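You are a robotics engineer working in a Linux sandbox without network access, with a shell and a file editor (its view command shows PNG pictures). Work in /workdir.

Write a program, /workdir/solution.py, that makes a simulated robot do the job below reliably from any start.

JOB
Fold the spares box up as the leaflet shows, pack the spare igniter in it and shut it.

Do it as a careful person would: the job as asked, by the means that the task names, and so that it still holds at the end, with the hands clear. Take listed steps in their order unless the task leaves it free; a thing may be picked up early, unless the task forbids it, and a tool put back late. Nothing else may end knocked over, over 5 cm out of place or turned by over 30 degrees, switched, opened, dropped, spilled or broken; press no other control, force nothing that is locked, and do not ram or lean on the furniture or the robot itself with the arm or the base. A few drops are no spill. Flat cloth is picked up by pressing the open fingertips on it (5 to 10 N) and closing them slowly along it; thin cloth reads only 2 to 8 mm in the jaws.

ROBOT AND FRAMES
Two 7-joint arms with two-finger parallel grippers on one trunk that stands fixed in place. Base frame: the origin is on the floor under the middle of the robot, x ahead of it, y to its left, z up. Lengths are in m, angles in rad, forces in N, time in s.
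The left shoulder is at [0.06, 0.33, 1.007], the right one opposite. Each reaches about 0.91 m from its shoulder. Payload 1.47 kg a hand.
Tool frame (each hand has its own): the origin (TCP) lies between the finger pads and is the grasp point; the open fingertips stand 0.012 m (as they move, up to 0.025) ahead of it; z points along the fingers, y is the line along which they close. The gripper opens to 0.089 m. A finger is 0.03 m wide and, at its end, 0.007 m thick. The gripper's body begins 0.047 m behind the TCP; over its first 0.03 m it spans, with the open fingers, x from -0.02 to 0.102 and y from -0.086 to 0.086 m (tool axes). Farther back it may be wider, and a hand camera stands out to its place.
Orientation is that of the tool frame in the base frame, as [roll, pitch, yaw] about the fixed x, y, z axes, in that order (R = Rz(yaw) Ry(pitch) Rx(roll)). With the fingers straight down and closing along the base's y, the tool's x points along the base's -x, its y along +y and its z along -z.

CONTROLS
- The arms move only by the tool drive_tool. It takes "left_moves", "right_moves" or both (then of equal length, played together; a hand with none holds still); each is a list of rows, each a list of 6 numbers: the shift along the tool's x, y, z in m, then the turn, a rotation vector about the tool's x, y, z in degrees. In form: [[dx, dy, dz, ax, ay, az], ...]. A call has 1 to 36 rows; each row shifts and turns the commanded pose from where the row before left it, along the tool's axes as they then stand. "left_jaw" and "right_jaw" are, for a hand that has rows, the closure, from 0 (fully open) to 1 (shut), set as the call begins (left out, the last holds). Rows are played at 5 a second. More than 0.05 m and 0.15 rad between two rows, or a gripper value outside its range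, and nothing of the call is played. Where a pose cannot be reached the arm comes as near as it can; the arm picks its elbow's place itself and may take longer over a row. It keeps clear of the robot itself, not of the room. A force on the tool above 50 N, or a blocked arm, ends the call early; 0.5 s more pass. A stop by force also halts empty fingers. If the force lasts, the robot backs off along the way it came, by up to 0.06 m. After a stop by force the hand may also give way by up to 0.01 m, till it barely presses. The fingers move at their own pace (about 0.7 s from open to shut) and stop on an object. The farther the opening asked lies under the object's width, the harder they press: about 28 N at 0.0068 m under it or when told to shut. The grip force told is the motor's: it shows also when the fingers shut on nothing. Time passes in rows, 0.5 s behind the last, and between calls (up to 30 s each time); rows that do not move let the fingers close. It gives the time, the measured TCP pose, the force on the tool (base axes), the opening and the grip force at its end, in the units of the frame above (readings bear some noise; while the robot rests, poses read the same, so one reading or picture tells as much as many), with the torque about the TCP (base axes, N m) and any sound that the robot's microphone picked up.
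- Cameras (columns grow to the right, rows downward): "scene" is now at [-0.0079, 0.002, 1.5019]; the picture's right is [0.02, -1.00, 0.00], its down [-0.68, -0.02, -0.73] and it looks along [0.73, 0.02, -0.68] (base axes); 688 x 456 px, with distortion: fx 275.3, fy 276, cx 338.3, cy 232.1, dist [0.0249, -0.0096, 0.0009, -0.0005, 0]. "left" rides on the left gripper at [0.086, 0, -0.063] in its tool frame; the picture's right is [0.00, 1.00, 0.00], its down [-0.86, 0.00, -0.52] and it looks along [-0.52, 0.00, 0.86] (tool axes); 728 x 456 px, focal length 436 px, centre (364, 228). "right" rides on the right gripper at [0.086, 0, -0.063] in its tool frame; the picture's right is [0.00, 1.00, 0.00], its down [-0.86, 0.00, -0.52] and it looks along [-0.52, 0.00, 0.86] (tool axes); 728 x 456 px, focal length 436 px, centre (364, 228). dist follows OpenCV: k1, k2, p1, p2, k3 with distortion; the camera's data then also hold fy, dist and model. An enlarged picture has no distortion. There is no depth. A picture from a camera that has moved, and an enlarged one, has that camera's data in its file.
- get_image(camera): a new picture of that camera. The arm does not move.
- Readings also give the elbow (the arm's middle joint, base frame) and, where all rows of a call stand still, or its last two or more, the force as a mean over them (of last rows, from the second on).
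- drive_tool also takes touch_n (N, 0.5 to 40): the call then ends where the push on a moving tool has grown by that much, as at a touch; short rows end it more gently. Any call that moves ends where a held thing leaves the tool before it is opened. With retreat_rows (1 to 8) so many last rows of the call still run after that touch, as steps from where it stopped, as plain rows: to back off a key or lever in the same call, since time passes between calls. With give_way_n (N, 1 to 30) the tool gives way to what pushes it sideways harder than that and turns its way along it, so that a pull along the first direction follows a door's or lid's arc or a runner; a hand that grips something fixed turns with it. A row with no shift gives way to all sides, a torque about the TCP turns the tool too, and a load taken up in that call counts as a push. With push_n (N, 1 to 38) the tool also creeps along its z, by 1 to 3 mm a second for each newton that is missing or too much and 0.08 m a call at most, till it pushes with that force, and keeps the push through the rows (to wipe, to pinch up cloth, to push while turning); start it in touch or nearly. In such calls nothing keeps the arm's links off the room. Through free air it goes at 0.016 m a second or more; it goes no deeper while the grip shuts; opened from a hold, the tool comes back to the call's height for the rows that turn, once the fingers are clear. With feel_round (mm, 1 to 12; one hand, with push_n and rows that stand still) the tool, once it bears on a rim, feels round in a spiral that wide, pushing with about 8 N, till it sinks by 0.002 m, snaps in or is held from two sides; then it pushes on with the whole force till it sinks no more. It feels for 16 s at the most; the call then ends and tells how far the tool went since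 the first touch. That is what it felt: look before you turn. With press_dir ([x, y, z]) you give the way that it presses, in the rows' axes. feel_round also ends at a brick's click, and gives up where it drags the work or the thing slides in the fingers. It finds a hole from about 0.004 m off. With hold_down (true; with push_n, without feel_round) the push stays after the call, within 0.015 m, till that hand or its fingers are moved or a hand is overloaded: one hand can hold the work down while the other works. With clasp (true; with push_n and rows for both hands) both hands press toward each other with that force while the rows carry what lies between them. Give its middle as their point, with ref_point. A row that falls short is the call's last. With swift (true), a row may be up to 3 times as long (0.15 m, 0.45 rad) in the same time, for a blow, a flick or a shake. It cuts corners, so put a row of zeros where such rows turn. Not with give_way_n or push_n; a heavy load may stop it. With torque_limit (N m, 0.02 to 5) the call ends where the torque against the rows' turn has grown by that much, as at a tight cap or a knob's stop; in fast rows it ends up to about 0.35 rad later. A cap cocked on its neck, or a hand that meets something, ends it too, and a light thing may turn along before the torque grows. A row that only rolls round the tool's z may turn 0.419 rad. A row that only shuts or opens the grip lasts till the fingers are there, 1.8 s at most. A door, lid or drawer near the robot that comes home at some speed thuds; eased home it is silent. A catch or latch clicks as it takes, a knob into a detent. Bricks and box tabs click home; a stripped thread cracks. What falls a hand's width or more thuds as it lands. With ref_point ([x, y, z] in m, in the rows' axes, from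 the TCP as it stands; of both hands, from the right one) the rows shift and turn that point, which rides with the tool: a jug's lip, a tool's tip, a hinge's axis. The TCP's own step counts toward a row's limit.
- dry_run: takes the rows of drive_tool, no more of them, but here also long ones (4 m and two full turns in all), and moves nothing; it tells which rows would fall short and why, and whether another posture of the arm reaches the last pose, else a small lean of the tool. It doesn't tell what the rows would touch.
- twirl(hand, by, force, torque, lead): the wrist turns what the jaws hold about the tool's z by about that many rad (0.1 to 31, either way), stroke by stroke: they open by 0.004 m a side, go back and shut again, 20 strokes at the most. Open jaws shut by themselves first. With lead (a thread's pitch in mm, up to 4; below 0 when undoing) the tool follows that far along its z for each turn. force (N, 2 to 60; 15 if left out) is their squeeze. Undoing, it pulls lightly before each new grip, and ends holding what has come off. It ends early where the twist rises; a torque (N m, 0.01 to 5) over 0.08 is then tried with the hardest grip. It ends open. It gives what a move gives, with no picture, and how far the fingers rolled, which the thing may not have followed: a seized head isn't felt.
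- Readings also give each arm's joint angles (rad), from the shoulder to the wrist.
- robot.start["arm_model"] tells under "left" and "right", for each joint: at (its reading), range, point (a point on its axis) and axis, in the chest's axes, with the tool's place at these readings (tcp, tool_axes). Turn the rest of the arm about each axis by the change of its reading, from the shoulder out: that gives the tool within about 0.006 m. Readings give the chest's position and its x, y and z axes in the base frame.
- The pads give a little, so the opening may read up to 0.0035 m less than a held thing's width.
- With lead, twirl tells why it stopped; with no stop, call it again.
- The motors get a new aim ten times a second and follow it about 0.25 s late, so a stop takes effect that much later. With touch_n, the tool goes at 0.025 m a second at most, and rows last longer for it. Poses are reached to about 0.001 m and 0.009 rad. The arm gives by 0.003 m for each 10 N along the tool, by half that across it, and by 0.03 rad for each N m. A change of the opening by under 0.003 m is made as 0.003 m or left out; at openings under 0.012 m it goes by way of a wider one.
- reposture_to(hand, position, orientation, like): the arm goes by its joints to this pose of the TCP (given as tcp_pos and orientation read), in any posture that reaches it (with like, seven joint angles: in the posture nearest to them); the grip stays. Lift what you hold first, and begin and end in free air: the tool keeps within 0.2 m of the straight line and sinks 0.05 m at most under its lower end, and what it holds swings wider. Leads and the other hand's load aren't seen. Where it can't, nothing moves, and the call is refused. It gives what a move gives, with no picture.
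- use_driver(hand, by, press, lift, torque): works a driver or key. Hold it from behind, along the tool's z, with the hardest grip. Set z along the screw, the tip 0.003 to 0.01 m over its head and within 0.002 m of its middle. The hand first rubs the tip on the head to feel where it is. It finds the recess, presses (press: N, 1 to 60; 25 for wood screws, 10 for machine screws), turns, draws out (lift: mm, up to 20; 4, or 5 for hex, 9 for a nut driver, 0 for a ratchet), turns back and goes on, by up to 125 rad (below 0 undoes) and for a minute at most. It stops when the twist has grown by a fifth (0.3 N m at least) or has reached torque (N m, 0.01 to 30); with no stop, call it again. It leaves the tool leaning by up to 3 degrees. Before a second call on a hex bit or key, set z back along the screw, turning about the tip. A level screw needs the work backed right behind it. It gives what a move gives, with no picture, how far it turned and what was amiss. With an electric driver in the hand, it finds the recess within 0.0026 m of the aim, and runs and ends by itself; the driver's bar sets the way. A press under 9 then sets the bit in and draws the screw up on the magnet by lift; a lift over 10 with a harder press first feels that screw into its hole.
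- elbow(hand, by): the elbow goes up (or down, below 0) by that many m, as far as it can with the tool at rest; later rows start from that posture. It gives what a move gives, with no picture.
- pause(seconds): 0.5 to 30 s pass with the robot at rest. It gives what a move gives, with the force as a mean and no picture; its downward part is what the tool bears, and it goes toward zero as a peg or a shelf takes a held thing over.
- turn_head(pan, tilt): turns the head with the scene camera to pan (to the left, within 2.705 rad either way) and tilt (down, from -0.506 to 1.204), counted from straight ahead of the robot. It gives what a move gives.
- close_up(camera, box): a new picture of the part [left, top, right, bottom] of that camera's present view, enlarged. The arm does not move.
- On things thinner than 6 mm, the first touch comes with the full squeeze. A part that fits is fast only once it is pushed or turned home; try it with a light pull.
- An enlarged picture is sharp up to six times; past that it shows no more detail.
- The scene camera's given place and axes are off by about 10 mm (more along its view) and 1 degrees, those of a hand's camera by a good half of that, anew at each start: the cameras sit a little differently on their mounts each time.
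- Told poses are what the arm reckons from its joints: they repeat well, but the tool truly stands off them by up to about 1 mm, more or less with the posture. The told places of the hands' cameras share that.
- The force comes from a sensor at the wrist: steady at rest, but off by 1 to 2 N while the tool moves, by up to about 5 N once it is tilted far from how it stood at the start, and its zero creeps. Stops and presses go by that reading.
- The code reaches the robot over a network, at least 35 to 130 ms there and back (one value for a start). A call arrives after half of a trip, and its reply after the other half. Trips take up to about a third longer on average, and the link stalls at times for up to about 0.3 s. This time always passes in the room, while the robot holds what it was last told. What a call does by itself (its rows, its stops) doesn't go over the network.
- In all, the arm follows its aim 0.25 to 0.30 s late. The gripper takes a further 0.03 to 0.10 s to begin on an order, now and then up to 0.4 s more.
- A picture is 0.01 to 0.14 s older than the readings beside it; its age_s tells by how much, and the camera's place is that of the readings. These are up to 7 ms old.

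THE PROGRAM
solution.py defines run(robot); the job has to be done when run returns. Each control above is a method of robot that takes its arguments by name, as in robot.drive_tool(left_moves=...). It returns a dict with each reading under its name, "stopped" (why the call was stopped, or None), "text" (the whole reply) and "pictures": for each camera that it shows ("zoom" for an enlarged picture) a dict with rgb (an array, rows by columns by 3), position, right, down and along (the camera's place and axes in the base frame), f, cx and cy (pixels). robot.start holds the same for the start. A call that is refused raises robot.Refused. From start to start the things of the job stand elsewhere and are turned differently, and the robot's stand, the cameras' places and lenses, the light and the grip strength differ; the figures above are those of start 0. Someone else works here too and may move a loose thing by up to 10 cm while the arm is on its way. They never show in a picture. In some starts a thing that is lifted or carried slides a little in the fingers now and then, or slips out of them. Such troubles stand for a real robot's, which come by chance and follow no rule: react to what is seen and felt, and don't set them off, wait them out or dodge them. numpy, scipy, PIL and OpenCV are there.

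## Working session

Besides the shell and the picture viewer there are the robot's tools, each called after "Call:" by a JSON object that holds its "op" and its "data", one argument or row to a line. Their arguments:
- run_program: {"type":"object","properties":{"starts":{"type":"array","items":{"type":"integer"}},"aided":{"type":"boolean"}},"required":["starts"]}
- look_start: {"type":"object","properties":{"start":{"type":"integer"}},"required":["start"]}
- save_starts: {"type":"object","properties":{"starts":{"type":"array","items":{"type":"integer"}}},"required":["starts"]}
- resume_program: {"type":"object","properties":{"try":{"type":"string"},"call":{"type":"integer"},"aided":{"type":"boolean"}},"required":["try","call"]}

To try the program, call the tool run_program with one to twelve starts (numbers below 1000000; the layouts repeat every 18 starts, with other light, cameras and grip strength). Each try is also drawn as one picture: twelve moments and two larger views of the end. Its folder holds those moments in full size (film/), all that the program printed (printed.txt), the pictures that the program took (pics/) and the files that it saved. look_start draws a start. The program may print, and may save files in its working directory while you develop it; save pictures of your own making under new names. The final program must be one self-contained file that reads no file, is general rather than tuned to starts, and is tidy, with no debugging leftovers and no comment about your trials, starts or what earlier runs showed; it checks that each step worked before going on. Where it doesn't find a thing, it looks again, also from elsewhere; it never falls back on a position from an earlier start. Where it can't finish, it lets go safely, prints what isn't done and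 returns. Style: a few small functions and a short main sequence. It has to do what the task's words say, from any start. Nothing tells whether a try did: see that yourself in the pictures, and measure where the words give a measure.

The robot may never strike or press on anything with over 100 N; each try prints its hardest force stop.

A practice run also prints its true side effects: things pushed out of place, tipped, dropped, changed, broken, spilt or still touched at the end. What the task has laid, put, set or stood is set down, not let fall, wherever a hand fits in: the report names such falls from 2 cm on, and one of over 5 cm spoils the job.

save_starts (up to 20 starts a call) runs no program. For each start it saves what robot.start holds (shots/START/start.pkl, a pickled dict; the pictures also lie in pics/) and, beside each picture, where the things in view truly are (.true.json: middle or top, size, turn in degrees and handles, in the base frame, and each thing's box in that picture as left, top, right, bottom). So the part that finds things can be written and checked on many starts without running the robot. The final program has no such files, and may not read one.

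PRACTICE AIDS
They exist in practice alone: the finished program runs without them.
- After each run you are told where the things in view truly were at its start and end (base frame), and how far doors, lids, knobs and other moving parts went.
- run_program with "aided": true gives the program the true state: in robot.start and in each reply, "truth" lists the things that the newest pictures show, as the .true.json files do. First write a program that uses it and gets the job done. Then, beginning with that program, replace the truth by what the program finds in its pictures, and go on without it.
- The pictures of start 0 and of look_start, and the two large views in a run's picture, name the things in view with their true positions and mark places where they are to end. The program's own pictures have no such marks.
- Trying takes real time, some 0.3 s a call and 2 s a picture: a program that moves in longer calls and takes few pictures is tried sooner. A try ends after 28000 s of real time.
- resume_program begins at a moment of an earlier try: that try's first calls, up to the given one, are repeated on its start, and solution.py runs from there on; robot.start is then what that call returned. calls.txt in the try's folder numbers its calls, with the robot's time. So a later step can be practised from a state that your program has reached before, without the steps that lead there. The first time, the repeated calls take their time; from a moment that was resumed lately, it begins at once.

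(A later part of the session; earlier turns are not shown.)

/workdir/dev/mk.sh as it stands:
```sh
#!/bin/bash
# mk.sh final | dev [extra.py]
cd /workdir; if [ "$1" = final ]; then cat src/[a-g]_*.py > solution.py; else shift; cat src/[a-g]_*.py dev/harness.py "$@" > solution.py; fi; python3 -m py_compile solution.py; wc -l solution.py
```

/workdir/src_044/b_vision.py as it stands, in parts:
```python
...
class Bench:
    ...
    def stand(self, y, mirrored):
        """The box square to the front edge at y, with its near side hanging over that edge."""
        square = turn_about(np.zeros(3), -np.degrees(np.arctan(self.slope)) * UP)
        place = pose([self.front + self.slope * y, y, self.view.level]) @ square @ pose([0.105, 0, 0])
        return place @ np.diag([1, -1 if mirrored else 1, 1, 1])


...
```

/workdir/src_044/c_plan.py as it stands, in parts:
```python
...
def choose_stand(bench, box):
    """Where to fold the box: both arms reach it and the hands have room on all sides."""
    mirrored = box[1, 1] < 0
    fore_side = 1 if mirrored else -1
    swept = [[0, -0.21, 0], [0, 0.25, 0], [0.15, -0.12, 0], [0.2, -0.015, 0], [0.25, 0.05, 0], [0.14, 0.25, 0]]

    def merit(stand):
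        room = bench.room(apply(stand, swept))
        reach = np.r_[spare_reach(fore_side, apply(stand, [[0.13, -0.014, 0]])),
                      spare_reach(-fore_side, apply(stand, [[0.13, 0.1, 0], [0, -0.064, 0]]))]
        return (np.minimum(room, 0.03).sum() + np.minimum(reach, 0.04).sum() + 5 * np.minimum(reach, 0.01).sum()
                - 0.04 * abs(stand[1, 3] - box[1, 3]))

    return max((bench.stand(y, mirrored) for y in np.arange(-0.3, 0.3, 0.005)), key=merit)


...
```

Call:
{"op": "run_program", "data": {
  "starts": [2,4,10,7],
  "aided": true
}}

```text
start 2: the program ran to its end; ended at 767 s after 376 calls; force stops 0; side effects: none; picture: runs/045_start2/film.png
truly, at the start (base frame, m): spares box middle [0.428, -0.006, 0.741], turned -55.0 degrees; spare igniter middle [0.444, -0.241, 0.756], turned -78.0 degrees; spares box inside top [0.43, -0.005, 0.743], turned -55.0 degrees; spares box left back ear middle [0.439, 0.136, 0.741], turned to 0.0 degrees (shut 90.0, open 0.0); spares box left lid wing middle [0.518, 0.178, 0.741], turned to 0.0 degrees (shut 90.0, open 0.0); spares box left side middle [0.365, 0.085, 0.741], turned to 0.0 degrees (shut 90.0, open 0.0); spares box back wall middle [0.503, 0.046, 0.741], turned to -0.0 degrees (shut 90.0, open 0.0); spares box lid middle [0.573, 0.094, 0.741], turned to -0.0 degrees (shut 90.0, open 0.0); spares box right front ear middle [0.415, -0.15, 0.741], turned to -0.0 degrees (shut 90.0, open 0.0); spares box left front ear middle [0.289, 0.032, 0.741], turned to -0.0 degrees (shut 90.0, open 0.0); spares box lid flap middle [0.639, 0.141, 0.741], turned to 0.0 degrees (shut 90.0, open 0.0); spares box right side middle [0.491, -0.097, 0.741], turned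 to 0.0 degrees (shut 90.0, open 0.0); spares box front wall middle [0.354, -0.058, 0.741], turned to -0.0 degrees (shut 90.0, open 0.0); spares box right back ear middle [0.565, -0.045, 0.741], turned to 0.0 degrees (shut 90.0, open 0.0); spares box right lid wing middle [0.632, 0.014, 0.741], turned to 0.0 degrees (shut 90.0, open 0.0); spares box inner wall middle [0.309, -0.089, 0.741], turned to -0.0 degrees (shut 90.0, open 0.0)
truly, at the end (base frame, m): spares box middle [0.381, -0.008, 0.741], turned 1.0 degrees; spares box inside top [0.381, -0.006, 0.743], turned 1.0 degrees
truly, parts that move: spares box left back ear turns from 90 (shut) to 0 (open) degrees: 0 at the start, -10.6 to 145.7 on the way, 89.4 at the end; spares box left lid wing turns from 90 (shut) to 0 (open) degrees: 0 at the start, 0 to 153.2 on the way, 90.8 at the end; spares box left side turns from 90 (shut) to 0 (open) degrees: 0 at the start, 0 to 139.6 on the way, 89.2 at the end; spares box back wall turns from 90 (shut) to 0 (open) degrees: -0 at the start, -0.2 to 90.5 on the way, 87.3 at the end; spares box lid turns from 90 (shut) to 0 (open) degrees: -0 at the start, -0.2 to 92.4 on the way, 92.4 at the end; spares box right front ear turns from 90 (shut) to 0 (open) degrees: -0 at the start, -16.7 to 143.6 on the way, 89.6 at the end; spares box left front ear turns from 90 (shut) to 0 (open) degrees: -0 at the start, -10.6 to 143.8 on the way, 89.6 at the end; spares box lid flap turns from 90 (shut) to 0 (open) degrees: 0 at the start, 0 to 104.5 on the way, 87.2 at the end

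start 4: the program ran to its end; ended at 772 s after 367 calls; force stops 0; side effects: none; picture: runs/045_start4/film.png
truly, at the start (base frame, m): spares box middle [0.537, 0.276, 0.741], turned -21.0 degrees; spare igniter middle [0.544, -0.068, 0.756], turned 88.0 degrees; spares box inside top [0.537, 0.278, 0.743], turned -21.0 degrees; spares box left back ear middle [0.465, 0.4, 0.741], turned to 0.0 degrees (shut 90.0, open 0.0); spares box left lid wing middle [0.507, 0.479, 0.741], turned to 0.0 degrees (shut 90.0, open 0.0); spares box left side middle [0.433, 0.315, 0.741], turned to 0.0 degrees (shut 90.0, open 0.0); spares box lid middle [0.599, 0.441, 0.741], turned to -0.0 degrees (shut 90.0, open 0.0); spares box back wall middle [0.569, 0.361, 0.741], turned to -0.0 degrees (shut 90.0, open 0.0); spares box lid flap middle [0.628, 0.517, 0.741], turned to 0.0 degrees (shut 90.0, open 0.0); spares box left front ear middle [0.401, 0.229, 0.741], turned to -0.0 degrees (shut 90.0, open 0.0); spares box inner wall middle [0.485, 0.14, 0.741], turned to 0.0 degrees (shut 90.0, open 0.0); spares box right lid wing middle [0.694, 0.408, 0.741], turned to 0.0 degrees (shut 90.0, open 0.0); spares box wall top middle [0.495, 0.166, 0.741], turned to -0.0 degrees (shut 90.0, open 0.0); spares box right front ear middle [0.607, 0.15, 0.741], turned to -0.0 degrees (shut 90.0, open 0.0); spares box right back ear middle [0.672, 0.321, 0.741], turned to 0.0 degrees (shut 90.0, open 0.0); spares box front wall middle [0.505, 0.191, 0.741], turned to -0.0 degrees (shut 90.0, open 0.0)
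truly, at the end (base frame, m): spares box middle [0.477, 0.047, 0.741], turned -3.0 degrees; spares box left back ear middle [0.421, 0.114, 0.766], turned to 89.4 degrees (shut 90.0, open 0.0); spares box back wall middle [0.481, 0.115, 0.766], turned to 87.3 degrees (shut 90.0, open 0.0)
truly, parts that move: spares box left back ear turns from 90 (shut) to 0 (open) degrees: 0 at the start, -9.1 to 143.2 on the way, 89.4 at the end; spares box left lid wing turns from 90 (shut) to 0 (open) degrees: 0 at the start, 0 to 155.6 on the way, 92.3 at the end; spares box left side turns from 90 (shut) to 0 (open) degrees: 0 at the start, 0 to 138.9 on the way, 89.2 at the end; spares box lid turns from 90 (shut) to 0 (open) degrees: -0 at the start, -0.3 to 92.2 on the way, 92.2 at the end; spares box back wall turns from 90 (shut) to 0 (open) degrees: -0 at the start, -0.3 to 90.5 on the way, 87.3 at the end; spares box lid flap turns from 90 (shut) to 0 (open) degrees: 0 at the start, 0 to 106.9 on the way, 87.3 at the end; spares box left front ear turns from 90 (shut) to 0 (open) degrees: -0 at the start, -9.1 to 145.6 on the way, 89.6 at the end; spares box inner wall turns from 90 (shut) to 0 (open) degrees: 0 at the start, 0 to 108.2 on the way, 92.2 at the end

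start 10: the program ran to its end; ended at 784 s after 377 calls; force stops 0; side effects: none; picture: runs/045_start10/film.png
truly, at the start (base frame, m): spares box middle [0.597, 0.236, 0.741], turned -177.0 degrees; spare igniter middle [0.487, -0.064, 0.756], turned 72.0 degrees; spares box inside top [0.597, 0.234, 0.743], turned -177.0 degrees; spares box right front ear middle [0.482, 0.323, 0.741], turned to -0.0 degrees (shut 90.0, open 0.0); spares box right lid wing middle [0.505, 0.052, 0.741], turned to 0.0 degrees (shut 90.0, open 0.0); spares box lid flap middle [0.609, -0.021, 0.741], turned to 0.0 degrees (shut 90.0, open 0.0); spares box right side middle [0.486, 0.23, 0.741], turned to 0.0 degrees (shut 90.0, open 0.0); spares box inner wall middle [0.59, 0.381, 0.741], turned to 0.0 degrees (shut 90.0, open 0.0); spares box wall top middle [0.591, 0.354, 0.741], turned to -0.0 degrees (shut 90.0, open 0.0); spares box front wall middle [0.593, 0.326, 0.741], turned to -0.0 degrees (shut 90.0, open 0.0); spares box lid middle [0.605, 0.059, 0.741], turned to -0.0 degrees (shut 90.0, open 0.0); spares box right back ear middle [0.491, 0.14, 0.741], turned to 0.0 degrees (shut 90.0, open 0.0); spares box back wall middle [0.601, 0.145, 0.741], turned to -0.0 degrees (shut 90.0, open 0.0); spares box left lid wing middle [0.705, 0.061, 0.741], turned to 0.0 degrees (shut 90.0, open 0.0); spares box left front ear middle [0.703, 0.333, 0.741], turned to -0.0 degrees (shut 90.0, open 0.0); spares box left side middle [0.707, 0.241, 0.741], turned to 0.0 degrees (shut 90.0, open 0.0)
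truly, at the end (base frame, m): spare igniter middle [0.43, 0.157, 0.759], turned 179.0 degrees; spares box wall top middle [0.43, 0.221, 0.79], turned to 87.6 degrees (shut 90.0, open 0.0); spares box front wall middle [0.43, 0.224, 0.766], turned to 89.4 degrees (shut 90.0, open 0.0); spares box inner wall middle [0.43, 0.217, 0.766], turned to 91.6 degrees (shut 90.0, open 0.0); spares box lid flap middle [0.43, 0.212, 0.769], turned to 86.6 degrees (shut 90.0, open 0.0); spares box lid middle [0.429, 0.15, 0.789], turned to 93.0 degrees (shut 90.0, open 0.0); spares box right lid wing middle [0.347, 0.154, 0.771], turned to 90.7 degrees (shut 90.0, open 0.0); spares box right side middle [0.342, 0.159, 0.766], turned to 89.3 degrees (shut 90.0, open 0.0); spares box left side middle [0.516, 0.156, 0.766], turned to 89.3 degrees (shut 90.0, open 0.0); spares box right back ear middle [0.368, 0.095, 0.766], turned to 89.4 degrees (shut 90.0, open 0.0); scrap tray middle [0.62, -0.7, 0.757], turned -90.0 degrees
truly, parts that move: spares box right front ear turns from 90 (shut) to 0 (open) degrees: -0 at the start, -11 to 141.5 on the way, 89.6 at the end; spares box right lid wing turns from 90 (shut) to 0 (open) degrees: 0 at the start, 0 to 153.1 on the way, 90.7 at the end; spares box lid flap turns from 90 (shut) to 0 (open) degrees: 0 at the start, 0 to 103.7 on the way, 86.6 at the end; spares box right side turns from 90 (shut) to 0 (open) degrees: 0 at the start, 0 to 139.8 on the way, 89.3 at the end; spares box inner wall turns from 90 (shut) to 0 (open) degrees: 0 at the start, 0 to 109.5 on the way, 91.6 at the end; spares box wall top turns from 90 (shut) to 0 (open) degrees: -0 at the start, -0.1 to 97.8 on the way, 87.6 at the end; spares box front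 wall turns from 90 (shut) to 0 (open) degrees: -0 at the start, -0.1 to 90.6 on the way, 89.4 at the end; spares box lid turns from 90 (shut) to 0 (open) degrees: -0 at the start, -0.3 to 93 on the way, 93 at the end

start 7: the program ran to its end; ended at 752 s after 368 calls; force stops 0; side effects: none; picture: runs/045_start7/film.png
truly, at the start (base frame, m): spares box middle [0.625, 0.215, 0.741], turned -1.0 degrees; spare igniter middle [0.646, -0.096, 0.756], turned -153.0 degrees; spares box inside top [0.625, 0.217, 0.743], turned -1.0 degrees; scrap tray middle [0.67, -0.75, 0.757], turned -90.0 degrees; spares box left back ear middle [0.516, 0.307, 0.741], turned to 0.0 degrees (shut 90.0, open 0.0); spares box left side middle [0.515, 0.217, 0.741], turned to 0.0 degrees (shut 90.0, open 0.0); spares box left lid wing middle [0.529, 0.396, 0.741], turned to 0.0 degrees (shut 90.0, open 0.0); spares box back wall middle [0.627, 0.306, 0.741], turned to -0.0 degrees (shut 90.0, open 0.0); spares box left front ear middle [0.513, 0.124, 0.741], turned to -0.0 degrees (shut 90.0, open 0.0); spares box lid middle [0.628, 0.391, 0.741], turned to -0.0 degrees (shut 90.0, open 0.0); spares box front wall middle [0.624, 0.124, 0.741], turned to -0.0 degrees (shut 90.0, open 0.0); spares box lid flap middle [0.63, 0.472, 0.741], turned to 0.0 degrees (shut 90.0, open 0.0); spares box wall top middle [0.623, 0.097, 0.741], turned to -0.0 degrees (shut 90.0, open 0.0); spares box right back ear middle [0.737, 0.303, 0.741], turned to 0.0 degrees (shut 90.0, open 0.0); spares box inner wall middle [0.623, 0.07, 0.741], turned to 0.0 degrees (shut 90.0, open 0.0); spares box right side middle [0.736, 0.213, 0.741], turned to 0.0 degrees (shut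 90.0, open 0.0)
truly, at the end (base frame, m): spares box middle [0.472, 0.045, 0.741], turned 1.0 degrees; spares box left back ear middle [0.411, 0.108, 0.766], turned to 89.4 degrees (shut 90.0, open 0.0); spares box back wall middle [0.471, 0.113, 0.766], turned to 87.3 degrees (shut 90.0, open 0.0)
truly, parts that move: spares box left back ear turns from 90 (shut) to 0 (open) degrees: 0 at the start, -17.8 to 143.3 on the way, 89.4 at the end; spares box left side turns from 90 (shut) to 0 (open) degrees: 0 at the start, 0 to 142.4 on the way, 89.1 at the end; spares box left lid wing turns from 90 (shut) to 0 (open) degrees: 0 at the start, 0 to 153.7 on the way, 91 at the end; spares box back wall turns from 90 (shut) to 0 (open) degrees: -0 at the start, -0.2 to 90.5 on the way, 87.3 at the end; spares box left front ear turns from 90 (shut) to 0 (open) degrees: -0 at the start, -17.8 to 146.9 on the way, 89.6 at the end; spares box lid turns from 90 (shut) to 0 (open) degrees: -0 at the start, -0.3 to 92 on the way, 92 at the end; spares box front wall turns from 90 (shut) to 0 (open) degrees: -0 at the start, -0 to 90.6 on the way, 89.4 at the end; spares box lid flap turns from 90 (shut) to 0 (open) degrees: 0 at the start, -0.5 to 107.2 on the way, 87.6 at the end
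```

```bash
cd /workdir; for x in runs/045*; do echo "## $x"; grep -E '!!|handcam|igniter|drag_to|END' $x/log.txt | cut -c1-170; cat $x/printed.txt | tail -3; done
```

```text
## runs/045_start10
  !!POSTURE 3 clear_the_view:670 fore [ 0.6 -0.8 -0.7  2.3 -0.5  1.5 -3.1]
   igniter 25 [487.1 -65.9] err [ 0.1 -1.9] -0
   igniter 26 [487.1 -65.8] err [ 0.1 -1.8] -1
    . 27 pick_igniter:785 F [ 0.3  0.1 -0.3] A [-0.2 -0.   0.6] o 70.7 0.0  | [ 0.1  0.6  0.8  1.7 -0.5  1.1 -0.8] [-0.1 -0.5 -0.2  2.3 -0.1  1.3 -0.3]
    . 28 pick_igniter:786 F [-0.2  0.4  0.2] A [-0.2 -0.   0.4] o 70.7 0.0  | [ 0.1  0.7  0.7  1.7 -0.5  1.  -0.8] [-0.1 -0.5 -0.2  2.3 -0.1  1.3 -0.3]
   handcam [486.8 -74. ]
    . 30 pick_igniter:789 F [ 0.1  0.5 -0.3] A [-0.3  0.3  0.2] o 70.7 0.0  | [ 0.2  0.8  0.7  1.7 -0.6  0.9 -0.8] [-0.1 -0.5 -0.2  2.3 -0.1  1.3 -0.3]
    . 31 grip<pick_igniter:789 F [ 0.1  0.5 -0.2] A [-0.3  0.2  0.3] o 44.1 0.0  | [ 0.2  0.8  0.7  1.7 -0.6  0.9 -0.8] [-0.1 -0.5 -0.2  2.3 -0.1  1.3 -0.3]
    . 32 grip<pick_igniter:789 F [ 0.2  0.6 -0.3] A [-0.5  0.2  0.3] o 44.1 0.0  | [ 0.2  0.8  0.7  1.7 -0.6  0.9 -0.8] [-0.1 -0.5 -0.2  2.3 -0.1  1.3 -0.3]
   pick_igniter None
    . 33 shift<carry_igniter:803 F [-0.2 -0.4 -1.5] A [-0.5  0.1  0.2] o 44.1 0.0  | [ 0.2  0.7  0.7  1.7 -0.6  0.9 -0.8] [-0.1 -0.5 -0.2  2.3 -0.1  1.3 -0.3]
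    . 34 carry_igniter:806 F [ 0.1  0.1 -1.3] A [-0.4  0.2  0.5] o 44.1 0.0  | [-0.7  0.   0.3  2.5 -0.   0.6 -0.3] [-0.1 -0.5 -0.2  2.3 -0.1  1.3 -0.3]
    . 36 grip<carry_igniter:813 F [ 0.1  0.  -0.3] A [-0.2  0.2  0.5] o 58.5 0.0  | [-0.6  0.1  0.3  2.5 -0.1  0.5 -0.3] [-0.1 -0.5 -0.2  2.3 -0.1  1.3 -0.3]
    . 37 shift<carry_igniter:814 F [-0.5  0.5  0.2] A [-0.   0.2  0.7] o 58.5 0.0  | [-0.6 -0.1  0.3  2.5  0.1  0.8 -0.4] [-0.1 -0.5 -0.2  2.3 -0.1  1.3 -0.3]
   carry_igniter None
   igniter 40 [427.4 450.9] err [-2.6 -0.1] 0
== park_igniter call 40 t 76 err [ 0.3 -1.5 -1. ] -0.4 [597.3 234.5 739.8] q
== drag_to_stand call 100 t 164 err [ 0.1 -0.6 -1. ] 0.2 [432.1 149.4 739.8] q
  !!STOP 121 pry_up:879 stopped in row 4 (left hand): the held thing left the tool; the commanded pose is now the measured one
  !!POSTURE 213 arrive:618 aft [-0.   0.7  0.9  2.2  0.4  0.   0.2]
  !!STOP 237 roll_front:981 stopped in row 3 (left hand): the held thing left the tool; the commanded pose is now the measured one
  !! 257 shift<touch:467 heard: click, click
  !!POSTURE 269 crease_back:1020 fore [-2.   0.8  1.7  2.3 -0.6  1.1  0. ]
  !!POSTURE 276 crease_back:1025 aft [-1.   1.8  1.2  2.4 -0.7  0.   0.3]
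  !! 289 fold_wing:1053 left hand out of reach, approached as far as the arm can: row 9 (row 9: the arm would meet the robot's body; short by 0.029 m and 0.035 rad)
  !! 290 fold_wing:1053 left hand out of reach, approached as far as the arm can: row 1 (row 1: the arm would meet the robot's body; short by 0.033 m and 0.052 rad)
  !! 291 fold_wing:1053 left hand out of reach, approached as far as the arm can: row 1 (row 1: the arm would meet the robot's body; short by 0.034 m and 0.052 rad)
  !! 292 fold_wing:1053 left hand out of reach, approached as far as the arm can: row 1 (row 1: the arm would meet the robot's body; short by 0.034 m and 0.052 rad)
  !!TROUBLE 292 fold_wings_and_flap an arm cannot reach the work
  !!POSTURE 314 fold_wing:1053 fore [ 1.5 -1.3 -1.6  3.1 -1.9  0.5  1.7]
  !!NEAR 320 leaflet 9 left ['fold_wings_and_flap', 'fold_wing', 'go']
  !!NEAR 321 leaflet 2 left ['fold_wings_and_flap', 'fold_wing', 'go']
   igniter 335 [427.7 451. ] err [-2.3 -0. ] 0
   igniter 336 [427.8 451. ] err [-2.2 -0. ] 0
    . 337 pick_igniter:785 F [ 0.1  0.2 -0.2] A [0.  1.3 0.1] o 71.1 44.1  | [ 1.3 -1.2 -1.3  2.4 -1.1  1.5  0.5] [ 0.3 -0.3  0.   2.3  0.2  1.1  0.3]
    . 338 pick_igniter:786 F [ 0.3 -0.3 -0.3] A [-0.1  1.4  0.2] o 71.1 44.1  | [ 1.3 -1.2 -1.5  2.4 -1.3  1.4  0.6] [ 0.3 -0.3  0.   2.3  0.2  1.1  0.3]
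   handcam [438.7 453.1]
    . 340 pick_igniter:789 F [ 0.2 -0.5 -0.1] A [-0.1  1.5 -0.1] o 71.1 44.1  | [ 1.3 -1.3 -1.6  2.4 -1.4  1.3  0.6] [ 0.3 -0.3  0.   2.3  0.2  1.1  0.3]
    . 341 grip<pick_igniter:789 F [ 0.2 -0.  -0.1] A [-0.4  1.4  0. ] o 44.1 44.1  | [ 1.3 -1.3 -1.6  2.4 -1.4  1.3  0.6] [ 0.3 -0.3  0.   2.3  0.2  1.1  0.3]
    . 342 grip<pick_igniter:789 F [ 0.1 -0.2 -0.2] A [-0.3  1.5  0. ] o 44.1 44.1  | [ 1.3 -1.3 -1.6  2.4 -1.4  1.3  0.6] [ 0.3 -0.3  0.   2.3  0.2  1.1  0.3]
   pick_igniter None
    . 344 shift<carry_igniter:803 F [ 0.5 -0.  -1.2] A [-0.2  1.   0.5] o 44.1 44.1  | [ 1.3 -1.2 -1.5  2.4 -1.3  1.3  0.6] [ 0.3 -0.3  0.   2.3  0.2  1.1  0.3]
    . 345 carry_igniter:806 F [ 0.   0.  -1.4] A [ 0.1  1.  -0.1] o 44.1 44.1  | [ 2.1 -1.1 -1.5  2.3 -1.2  1.3  1.2] [ 0.3 -0.3  0.   2.3  0.2  1.1  0.3]
    . 347 grip<carry_igniter:813 F [ 0.3  0.1 -0.3] A [0.2 0.9 0.2] o 59.3 44.1  | [ 2.2 -1.1 -1.7  2.4 -1.3  1.2  1.3] [ 0.3 -0.3  0.   2.3  0.2  1.1  0.3]
    . 348 shift<carry_igniter:814 F [ 0.2 -0.2 -0.3] A [-0.1  0.9  0.1] o 59.3 44.1  | [ 2.1 -1.1 -1.4  2.3 -1.1  1.3  1.2] [ 0.3 -0.3  0.   2.3  0.2  1.1  0.3]
   carry_igniter None
   igniter 351 [431.2 156.4] err [1.2 2.4] -1
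== pack_igniter() call 353 t 724 err [-0.6  0.1 -0. ] 0.1 [428.4 154.1 739.8] q
END 377 
## runs/045_start2
  !!POSTURE 1 clear_the_view:670 aft [ 0.7 -0.9 -0.8  2.3 -0.6  1.5 -3. ]
  !!POSTURE 23 go_home:609 aft [-2.2  1.1  2.3  2.3 -0.8  1.7  0.4]
   igniter 25 [ 444.1 -238.2] err [0.1 2.8] 0
   igniter 26 [ 444.  -238.1] err [-0.   2.9] 0
    . 27 pick_igniter:785 F [ 0.  -0.3 -0.3] A [0.1 0.2 0.1] o 70.9 0.0  | [ 0.3 -0.1 -0.1  2.5 -0.   0.8 -1.5] [-2.2  1.1  2.3  2.3 -0.8  1.7  0.4]
    . 28 pick_igniter:786 F [ 0.3 -0.2 -0.2] A [ 0.4 -0.   0. ] o 70.9 0.0  | [ 0.3  0.  -0.1  2.5 -0.   0.6 -1.5] [-2.2  1.1  2.3  2.3 -0.8  1.7  0.4]
   handcam [ 444.2 -233.7]
    . 30 pick_igniter:789 F [ 0.2 -0.3 -0.2] A [0.4 0.1 0. ] o 70.9 0.0  | [ 0.3  0.1 -0.1  2.5  0.   0.5 -1.6] [-2.2  1.1  2.3  2.3 -0.8  1.7  0.4]
    . 31 grip<pick_igniter:789 F [ 0.2 -0.4  0. ] A [ 0.1 -0.1  0. ] o 43.9 0.0  | [ 0.3  0.1 -0.1  2.5  0.   0.5 -1.6] [-2.2  1.1  2.3  2.3 -0.8  1.7  0.4]
    . 32 grip<pick_igniter:789 F [ 0.  -0.1  0. ] A [0.1 0.2 0. ] o 43.9 0.0  | [ 0.3  0.1 -0.1  2.5  0.   0.5 -1.6] [-2.2  1.1  2.3  2.3 -0.8  1.7  0.4]
   pick_igniter None
    . 33 shift<carry_igniter:803 F [-0.1 -0.2 -1.2] A [ 0.1 -0.1  0.1] o 43.9 0.0  | [ 0.3  0.1 -0.1  2.5  0.   0.6 -1.6] [-2.2  1.1  2.3  2.3 -0.8  1.7  0.4]
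    . 34 carry_igniter:806 F [ 0.3 -0.3 -1.3] A [0.1 0.2 0.1] o 43.9 0.0  | [ 0.2  0.  -0.2  2.6  0.   0.6  0.1] [-2.2  1.1  2.3  2.3 -0.8  1.7  0.4]
    . 36 grip<carry_igniter:813 F [ 0.1 -0.3 -0.4] A [ 0.2 -0.1  0. ] o 58.3 0.0  | [ 0.2  0.1 -0.2  2.6  0.   0.5  0. ] [-2.2  1.1  2.3  2.3 -0.8  1.7  0.4]
    . 37 shift<carry_igniter:814 F [ 0.2 -0.5 -0.8] A [0.3 0.1 0.1] o 58.3 0.0  | [ 0.2 -0.2 -0.2  2.5 -0.   0.8  0.1] [-2.2  1.1  2.3  2.3 -0.8  1.7  0.4]
   carry_igniter None
   igniter 40 [ 435.2 -299.6] err [-1.8  0.4] 0
== park_igniter call 40 t 72 err [-0.5 -0.  -0.5] -0.1 [427.5  -6.  740.3] q
  !!NEAR 41 leaflet 7 left ['drag_to_stand', 'drag', 'arrive']
  !!NEAR 43 leaflet 7 left ['drag_to_stand', 'drag', 'arrive']
  !!NEAR 44 leaflet -10 left ['touch', 'shift', 'go']
  !!NEAR 46 leaflet -12 left ['bear', 'shift', 'go']
  !!NEAR 47 leaflet -12 left ['bear', 'shift', 'go']
  !!NEAR 48 leaflet -11 left ['bear', 'shift', 'go']
  !!NEAR 52 leaflet -11 left ['w', 'drag_to_stand', 'drag']
== drag_to_stand call 128 t 204 err [-0.7  0.1 -0.5] 0.7 [383.3  -3.9 740.3] q
  !!POSTURE 188 fold_ear:935 fore [-0.5  0.2  1.4  2.8  0.5 -0.   2. ]
  !!POSTURE 214 fold_ear:935 aft [-0.4  0.2  1.3  2.8  0.3 -0.   2.1]
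  !!POSTURE 239 arrive:618 aft [-0.8  0.7  1.1  2.7 -0.3 -0.   0.5]
  !! 281 shift<touch:467 heard: click, click
  !!POSTURE 308 fold_wings_and_flap:1068 aft [-2.   1.4  1.8  2.6 -0.6  1.   0.5]
  !!NEAR 320 leaflet 6 right ['fold_wings_and_flap', 'fold_wing', 'go']
  !!POSTURE 331 fold_wings_and_flap:1082 aft [-1.8  1.2  2.2  2.4 -0.7  1.6  0.8]
   igniter 334 [ 433.9 -298.8] err [-3.1  1.2] 0
   igniter 335 [ 433.8 -298.8] err [-3.2  1.2] 0
    . 336 pick_igniter:785 F [ 0.3  0.4 -0.1] A [ 0.5 -0.6  0.4] o 71.3 43.9  | [-0.8 -0.3  0.9  2.5  0.3  0.8 -0.1] [-1.8  1.2  2.2  2.4 -0.7  1.6  0.8]
    . 337 pick_igniter:786 F [0.6 1.  0. ] A [ 0.8 -0.5  0.3] o 71.3 43.9  | [-0.9 -0.1  1.   2.6  0.1  0.6  0. ] [-1.8  1.2  2.2  2.4 -0.7  1.6  0.8]
   handcam [ 444.  -300.7]
    . 339 pick_igniter:789 F [0.3 0.4 0. ] A [ 0.9 -0.7  0.1] o 71.3 43.9  | [-0.8  0.2  0.9  2.6 -0.3  0.5  0.3] [-1.8  1.2  2.2  2.4 -0.7  1.6  0.8]
    . 340 grip<pick_igniter:789 F [0.6 0.5 0.2] A [ 1.1 -0.5  0.2] o 43.9 43.9  | [-0.8  0.2  0.9  2.6 -0.3  0.5  0.3] [-1.8  1.2  2.2  2.4 -0.7  1.6  0.8]
    . 341 grip<pick_igniter:789 F [-0.1  0.7  1.7] A [ 0.8 -0.7  0.4] o 43.9 43.9  | [-0.8  0.2  0.9  2.6 -0.3  0.5  0.3] [-1.8  1.2  2.2  2.4 -0.7  1.6  0.8]
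   pick_igniter None
    . 343 shift<carry_igniter:803 F [ 0.5  0.4 -1.2] A [ 0.7 -0.6  0.4] o 43.9 43.9  | [-0.9  0.   1.   2.6 -0.   0.6  0.1] [-1.8  1.2  2.2  2.4 -0.7  1.6  0.8]
    . 344 carry_igniter:806 F [ 0.8  0.7 -0.8] A [ 0.8 -0.7  0.3] o 43.9 43.9  | [-1.2 -0.3  2.   2.3  0.4  0.8  0.5] [-1.8  1.2  2.2  2.4 -0.7  1.6  0.8]
    . 346 grip<carry_igniter:813 F [0.7 0.8 0. ] A [ 0.8 -0.9  0.2] o 58.3 43.9  | [-1.4 -0.5  2.2  2.3  0.7  0.7  0.3] [-1.8  1.2  2.2  2.4 -0.7  1.6  0.8]
    . 347 shift<carry_igniter:814 F [ 0.3  0.3 -0.1] A [ 0.9 -0.6  0.4] o 58.3 43.9  | [-1.1 -0.3  1.9  2.2  0.3  0.9  0.5] [-1.8  1.2  2.2  2.4 -0.7  1.6  0.8]
   carry_igniter None
   igniter 350 [383.4  -6.5] err [-0.6 -0.5] 1
== pack_igniter() call 352 t 710 err [-1.1  0.1  0.5] 0.6 [379.9  -4.9 740.3] q
END 376 
## runs/045_start4
  !!POSTURE 3 clear_the_view:670 fore [ 0.6 -0.8 -0.7  2.3 -0.5  1.5 -3.1]
   igniter 25 [544.5 -66.7] err [0.5 1.3] -1
   igniter 26 [544.5 -66.7] err [0.5 1.3] -1
    . 27 pick_igniter:785 F [ 0.1 -0.1  0. ] A [-0.1  0.2  0. ] o 70.9 0.0  | [ 0.3  0.4  0.2  1.8 -0.1  0.9 -0.9] [-0.5 -0.5  0.1  2.4  0.1  1.3 -0.5]
    . 28 pick_igniter:786 F [ 0.2 -0.2  0.1] A [-0.2  0.2  0.2] o 70.9 0.0  | [ 0.3  0.5  0.2  1.9 -0.1  0.8 -0.9] [-0.5 -0.5  0.1  2.4  0.1  1.3 -0.5]
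   handcam [546.  -64.5]
    . 30 pick_igniter:789 F [-0.1  0.1  0. ] A [-0.2  0.2  0.2] o 70.9 0.0  | [ 0.3  0.6  0.2  1.9 -0.2  0.7 -0.9] [-0.5 -0.5  0.1  2.4  0.1  1.3 -0.5]
    . 31 grip<pick_igniter:789 F [-0.4 -0.  -0.1] A [-0.2  0.   0.1] o 43.9 0.0  | [ 0.3  0.6  0.2  1.9 -0.2  0.7 -0.9] [-0.5 -0.5  0.1  2.4  0.1  1.3 -0.5]
    . 32 grip<pick_igniter:789 F [-0.2  0.2 -0.2] A [0.  0.2 0.1] o 43.9 0.0  | [ 0.3  0.6  0.2  1.9 -0.2  0.7 -0.9] [-0.5 -0.5  0.1  2.4  0.1  1.3 -0.5]
   pick_igniter None
    . 33 shift<carry_igniter:803 F [-0.2 -0.6 -1.1] A [0.1 0.1 0. ] o 43.9 0.0  | [ 0.3  0.5  0.2  1.9 -0.2  0.8 -0.9] [-0.5 -0.5  0.1  2.4  0.1  1.3 -0.5]
    . 34 carry_igniter:806 F [ 0.2 -0.  -0.8] A [-0.   0.1  0.4] o 43.9 0.0  | [ 0.2  0.3 -0.1  2.2  0.   0.7  0.1] [-0.5 -0.5  0.1  2.4  0.1  1.3 -0.5]
    . 36 grip<carry_igniter:813 F [ 0.1 -0.1  0.1] A [-0.   0.3  0.3] o 58.4 0.0  | [ 0.2  0.4 -0.   2.2  0.   0.6  0.1] [-0.5 -0.5  0.1  2.4  0.1  1.3 -0.5]
    . 37 shift<carry_igniter:814 F [ 0.2 -0.3 -0.3] A [0.2 0.2 0.4] o 58.4 0.0  | [ 0.2  0.2 -0.1  2.1  0.   0.8  0.2] [-0.5 -0.5  0.1  2.4  0.1  1.3 -0.5]
   carry_igniter None
   igniter 40 [ 535.9 -248.8] err [-2.1  1.2] 0
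== park_igniter call 40 t 76 err [ 0.7  2.  -0.5] 0.2 [537.7 278.  740.3] q
== drag_to_stand call 115 t 190 err [ 0.5  0.8 -0.5] -0.4 [481.5  45.8 740.3] q
  !! 271 shift<touch:467 heard: click, click
  !!POSTURE 291 crease_back:1025 aft [-1.3  1.2  1.2  2.3  0.5  0.8 -0.7]
  !!POSTURE 305 fold_wing:1054 fore [ 0.8  0.4  0.3  2.   3.   0.1 -1.8]
  !!NEAR 315 leaflet 0 right ['fold_wings_and_flap', 'fold_wing', 'go']
   igniter 325 [ 531.6 -247.7] err [-6.4  2.3] 0
   igniter 326 [ 531.6 -247.6] err [-6.4  2.4] 0
    . 327 pick_igniter:785 F [ 0.6 -0.5  0.1] A [0.5 0.3 0.4] o 71.3 43.9  | [0.1 0.1 0.  2.1 0.  0.8 0.2] [-0.1 -0.1  0.   2.1  0.2  1.2 -0.3]
    . 328 pick_igniter:786 F [ 0.6 -0.3  0.2] A [0.3 0.3 0.4] o 71.3 43.9  | [ 0.1  0.3  0.   2.2 -0.   0.7  0.2] [-0.1 -0.1  0.   2.1  0.2  1.2 -0.3]
   handcam [ 542.1 -251.4]
    . 330 pick_igniter:789 F [ 0.2 -0.2  0.4] A [0.5 0.2 0.3] o 71.3 43.9  | [ 0.1  0.4  0.   2.2 -0.   0.6  0.2] [-0.1 -0.1  0.   2.1  0.2  1.2 -0.3]
    . 331 grip<pick_igniter:789 F [ 0.5 -0.4  0.2] A [0.5 0.3 0.2] o 43.9 43.9  | [ 0.1  0.4  0.   2.2 -0.   0.6  0.2] [-0.1 -0.1  0.   2.1  0.2  1.2 -0.3]
    . 332 grip<pick_igniter:789 F [ 0.2 -0.3  0.3] A [0.4 0.4 0.2] o 43.9 43.9  | [ 0.1  0.4  0.   2.2 -0.   0.6  0.2] [-0.1 -0.1  0.   2.1  0.2  1.2 -0.3]
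   pick_igniter None
    . 334 shift<carry_igniter:803 F [ 0.2 -0.4 -0.8] A [0.4 0.4 0.5] o 43.9 43.9  | [ 0.1  0.3  0.   2.2 -0.   0.7  0.2] [-0.1 -0.1  0.   2.1  0.2  1.2 -0.3]
    . 335 carry_igniter:806 F [ 0.4 -0.5 -1. ] A [0.6 0.1 0.4] o 43.9 43.9  | [ 0.6  0.5  0.2  1.8 -0.1  0.9  0.9] [-0.1 -0.1  0.   2.1  0.2  1.2 -0.3]
    . 337 grip<carry_igniter:813 F [ 0.2 -0.4  0.1] A [0.5 0.3 0.3] o 58.4 43.9  | [ 0.6  0.6  0.2  1.8 -0.1  0.7  0.9] [-0.1 -0.1  0.   2.1  0.2  1.2 -0.3]
    . 338 shift<carry_igniter:814 F [ 0.2 -0.6 -0.1] A [0.4 0.2 0.1] o 58.4 43.9  | [ 0.6  0.4  0.2  1.8 -0.1  1.   0.8] [-0.1 -0.1  0.   2.1  0.2  1.2 -0.3]
   carry_igniter None
   igniter 341 [484.7  52.6] err [1.7 2.6] 0
== pack_igniter() call 343 t 712 err [-0.4  1.6  0.5] 0.0 [476.6  50.6 740.3] q
END 367 
## runs/045_start7
  !!POSTURE 3 clear_the_view:670 fore [ 0.1 -0.6 -0.4  2.3 -0.2  1.4  2.9]
   igniter 25 [642.8 -94.7] err [-3.2  1.3] -0
   igniter 26 [642.6 -94.7] err [-3.4  1.3] -0
    . 27 pick_igniter:785 F [-0.1  0.2  0.3] A [0.2 0.  0. ] o 70.9 0.0  | [ 0.2  0.6  0.3  1.4 -0.2  1.1  0. ] [-0.5 -0.5  0.1  2.4  0.   1.3 -0.4]
    . 28 pick_igniter:786 F [0.4 0.  0.5] A [0.1 0.2 0.1] o 70.9 0.0  | [ 0.2  0.7  0.3  1.5 -0.2  1.   0. ] [-0.5 -0.5  0.1  2.4  0.   1.3 -0.4]
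   handcam [644.8 -92. ]
    . 30 pick_igniter:789 F [0.1 0.  0.1] A [0.2 0.1 0. ] o 70.9 0.0  | [ 0.2  0.8  0.2  1.5 -0.2  0.9  0.1] [-0.5 -0.5  0.1  2.4  0.   1.3 -0.4]
    . 31 grip<pick_igniter:789 F [0.4 0.2 1.4] A [-0.1 -0.1  0. ] o 43.9 0.0  | [ 0.2  0.8  0.2  1.5 -0.2  0.9  0.1] [-0.5 -0.5  0.1  2.4  0.   1.3 -0.4]
    . 32 grip<pick_igniter:789 F [0.8 0.4 0.1] A [-0.2 -0.1  0.1] o 43.9 0.0  | [ 0.2  0.8  0.2  1.5 -0.2  0.9  0.1] [-0.5 -0.5  0.1  2.4  0.   1.3 -0.4]
   pick_igniter None
    . 33 shift<carry_igniter:803 F [ 0.2  0.3 -1.6] A [ 0.1 -0.2  0.1] o 43.9 0.0  | [ 0.2  0.7  0.3  1.5 -0.2  0.9  0. ] [-0.5 -0.5  0.1  2.4  0.   1.3 -0.4]
    . 34 carry_igniter:806 F [-0.1  0.2 -1.1] A [ 0.4  0.1 -0.1] o 43.9 0.0  | [-0.   0.6  0.2  1.7 -0.1  0.8  0.2] [-0.5 -0.5  0.1  2.4  0.   1.3 -0.4]
    . 36 grip<carry_igniter:813 F [ 0.  -0.1  0.2] A [0.2 0.1 0.2] o 58.4 0.0  | [ 0.   0.6  0.2  1.7 -0.1  0.8  0.2] [-0.5 -0.5  0.1  2.4  0.   1.3 -0.4]
    . 37 shift<carry_igniter:814 F [ 0.   0.  -0.1] A [0.3 0.3 0. ] o 58.4 0.0  | [-0.   0.5  0.2  1.7 -0.1  1.   0.2] [-0.5 -0.5  0.1  2.4  0.   1.3 -0.4]
   carry_igniter None
   igniter 40 [ 639.3 -248.4] err [-3.7  2.6] 0
== park_igniter call 40 t 73 err [-1.3  1.2 -1.7] 0.0 [623.7 216.2 739.1] q
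== drag_to_stand call 113 t 178 err [-1.3  1.4 -1.7] -0.2 [479.7  50.4 739.1] q
  !!STOP 134 pry_up:879 stopped in row 6 (right hand): the held thing left the tool; the commanded pose is now the measured one
  !!STOP 252 roll_front:981 stopped in row 4 (right hand): the held thing left the tool; the commanded pose is now the measured one
  !! 273 shift<bear:476 heard: click, click
  !!POSTURE 292 crease_back:1025 aft [-1.4  1.3  1.3  2.4  0.3  0.7 -0.5]
  !!POSTURE 306 fold_wing:1054 fore [ 0.7  0.4  0.4  2.1  2.9  0.1 -1.8]
  !!NEAR 312 leaflet 14 right ['fold_wings_and_flap', 'fold_wing', 'go']
   igniter 326 [ 644.2 -243.2] err [1.2 7.8] 0
   igniter 327 [ 644.2 -243.2] err [1.2 7.8] 0
    . 328 pick_igniter:785 F [ 0.3 -0.5 -0.3] A [ 0.1 -0.   0.6] o 71.3 43.9  | [ 0.   0.5  0.1  1.7 -0.1  1.   0.2] [-0.2 -0.2  0.1  2.1  0.2  1.2 -0.2]
    . 329 pick_igniter:786 F [ 0.3 -0.2 -0.3] A [-0.1 -0.1  0.5] o 71.3 43.9  | [ 0.   0.6  0.1  1.7 -0.1  0.9  0.2] [-0.2 -0.2  0.1  2.1  0.2  1.2 -0.2]
   handcam [ 643.9 -246.7]
    . 331 pick_igniter:789 F [ 0.3 -0.3 -0.4] A [0.  0.1 0.6] o 71.3 43.9  | [ 0.1  0.7  0.1  1.7 -0.1  0.8  0.2] [-0.2 -0.2  0.1  2.1  0.2  1.2 -0.2]
    . 332 grip<pick_igniter:789 F [ 0.7 -0.1  1.1] A [-0.  -0.1  0.3] o 43.9 43.9  | [ 0.1  0.7  0.1  1.7 -0.1  0.8  0.2] [-0.2 -0.2  0.1  2.1  0.2  1.2 -0.2]
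    . 333 grip<pick_igniter:789 F [-0.2 -0.5  1.1] A [0.1 0.1 0.6] o 43.9 43.9  | [ 0.1  0.7  0.1  1.7 -0.1  0.8  0.2] [-0.2 -0.2  0.1  2.1  0.2  1.2 -0.2]
   pick_igniter None
    . 335 shift<carry_igniter:803 F [-0.2 -0.2 -1.7] A [ 0.3 -0.   0.4] o 43.9 43.9  | [ 0.   0.6  0.1  1.7 -0.1  0.8  0.2] [-0.2 -0.2  0.1  2.1  0.2  1.2 -0.2]
    . 336 carry_igniter:806 F [ 0.2 -0.5 -1.1] A [ 0.1 -0.   0.7] o 43.9 43.9  | [ 0.5  0.5  0.3  1.8 -0.2  0.9  0.8] [-0.2 -0.2  0.1  2.1  0.2  1.2 -0.2]
    . 338 grip<carry_igniter:813 F [ 0.1 -0.4  0. ] A [-0.1 -0.1  0.7] o 58.4 43.9  | [ 0.5  0.6  0.3  1.9 -0.2  0.7  0.9] [-0.2 -0.2  0.1  2.1  0.2  1.2 -0.2]
    . 339 shift<carry_igniter:814 F [ 0.2 -0.6 -0.4] A [0.  0.1 0.6] o 58.4 43.9  | [ 0.5  0.4  0.3  1.8 -0.1  0.9  0.8] [-0.2 -0.2  0.1  2.1  0.2  1.2 -0.2]
   carry_igniter None
   igniter 342 [470.3  51. ] err [1.3 2. ] 0
== pack_igniter() call 344 t 694 err [-1.9  2.2 -0.7] 0.5 [470.1  50.2 739.1] q
END 368 
```

View /workdir/runs/045_start10/film.png

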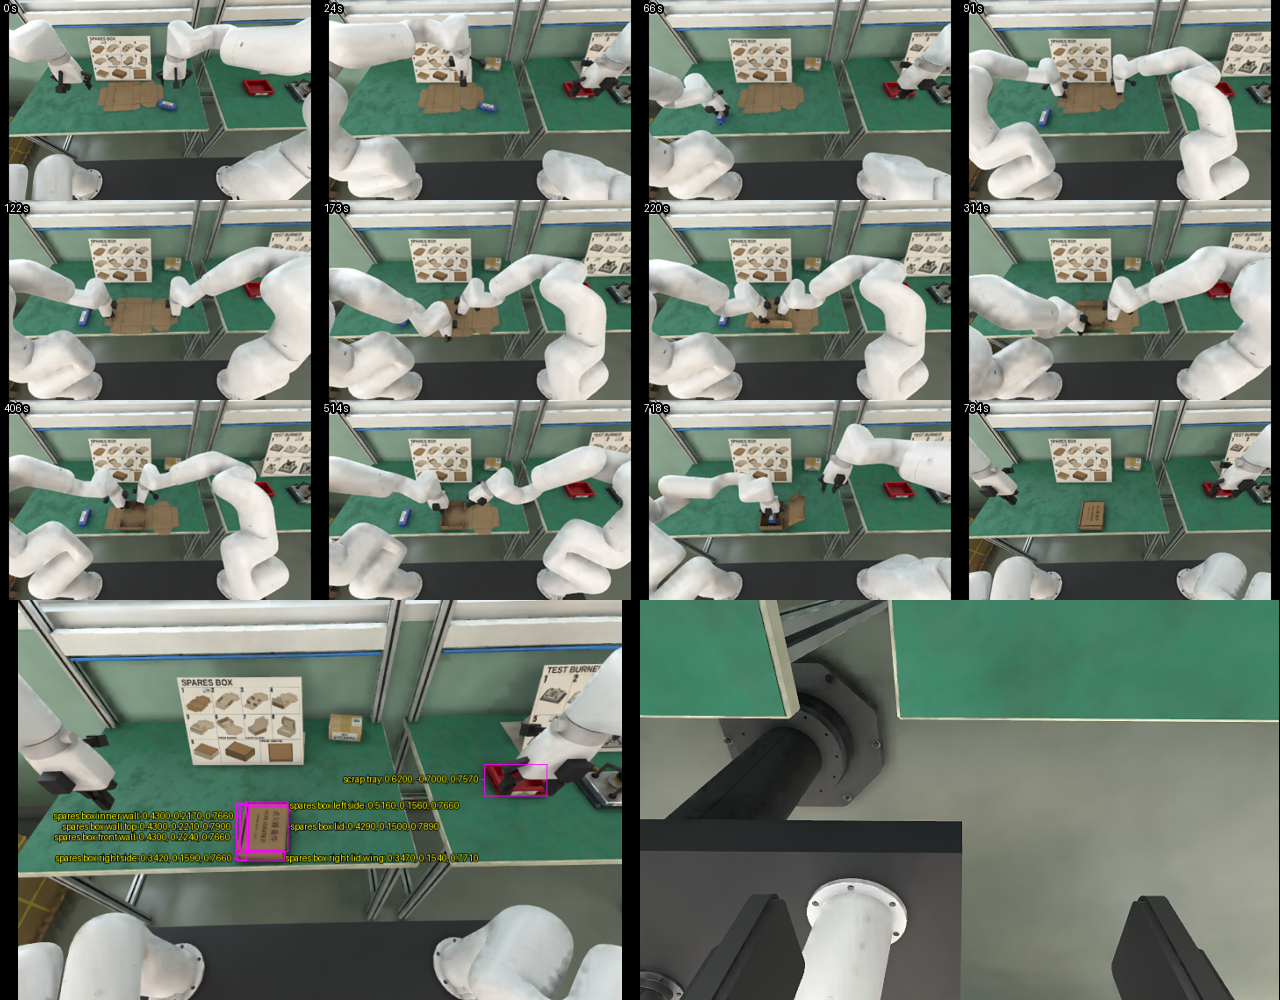

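```bash
cd /workdir; python3 - <<'E'
def sub(f,a,b,n=1):
    s=open(f).read(); assert s.count(a)==n,(f,a,s.count(a)); open(f,'w').write(s.replace(a,b))
sub('src/c_plan.py',"- 0.04 * abs(stand[1, 3] - box[1, 3]))","- 0.08 * abs(stand[1, 3] + 0.03 * fore_side))")
sub('src/c_plan.py',"Where to fold the box: both arms reach it and the hands have room on all sides.","Where to fold the box: between the shoulders, in reach of both arms and with room on all sides.")
E
cat > dev/sum.sh <<'E'
#!/bin/bash
# sum.sh RUNPREFIX
cd /workdir; for x in runs/$1*; do echo "## $x $(grep -c 'held thing' $x/log.txt) held-stops; $(grep drag_to $x/log.txt | grep == | cut -c18-95 | tr '\n' ';')"; grep -E '!!|END|Error' $x/log.txt | grep -v -E "POSTURE|held thing|click${2}" | cut -c1-${W:-150} | head -${H:-14}; grep -v '^$' $x/printed.txt | tail -3; done
E
chmod +x dev/sum.sh; python3 dev/t8.py | sed 's/.*edge/edge/' | cat -n; dev/mk.sh dev
```

```text
     1	edge 0.377 -0.9 stand [48.1  3.2] spot [ 68. -26.] 
     2	edge 0.323 0.1 stand [42.8  3. ] spot [ 53. -27.] 
     3	edge 0.274 -0.6 stand [37.9  3.1] spot [ 45. -27.] 
     4	edge 0.325 0.0 stand [43. -3.] spot [60. 40.] [ 50. -18.]
     5	edge 0.375 0.0 stand [48.  3.] spot [ 54. -27.] 
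     6	edge 0.372 0.2 stand [47.8  3. ] spot [ 58. -27.] 
     7	edge 0.375 -0.2 stand [48.   2.5] spot [ 55. -27.] 
     8	edge 0.376 -0.2 stand [48.1  3. ] spot [ 64. -27.] 
     9	edge 0.374 -0.3 stand [47.9  3.1] spot [ 48. -27.] 
    10	edge 0.426 0.6 stand [53.1  4.4] spot [59. 34.] [53. 16.]
    11	edge 0.325 -0.3 stand [43.  -1.4] spot [45. 46.] [ 47. -10.]
    12	edge 0.324 -0.1 stand [ 42.9 -10. ] spot [61. 41.] [ 52. -16.]
    13	edge 0.324 -0.1 stand [42.9  3. ] spot [ 71. -15.] 
    14	edge 0.425 -0.2 stand [53.  -4.5] spot [ 57. -34.] 
    15	edge 0.377 -0.6 stand [48.2  3.1] spot [ 55. -27.] 
    16	edge 0.275 -0.6 stand [37.9  3.1] spot [ 51. -27.] 
    17	edge 0.371 0.3 stand [47.6 -3.1] spot [67. 35.] [ 47. -21.]
    18	edge 0.367 -1.6 stand [47.2 -1.2] spot [ 58. -31.] 
1345 solution.py
```

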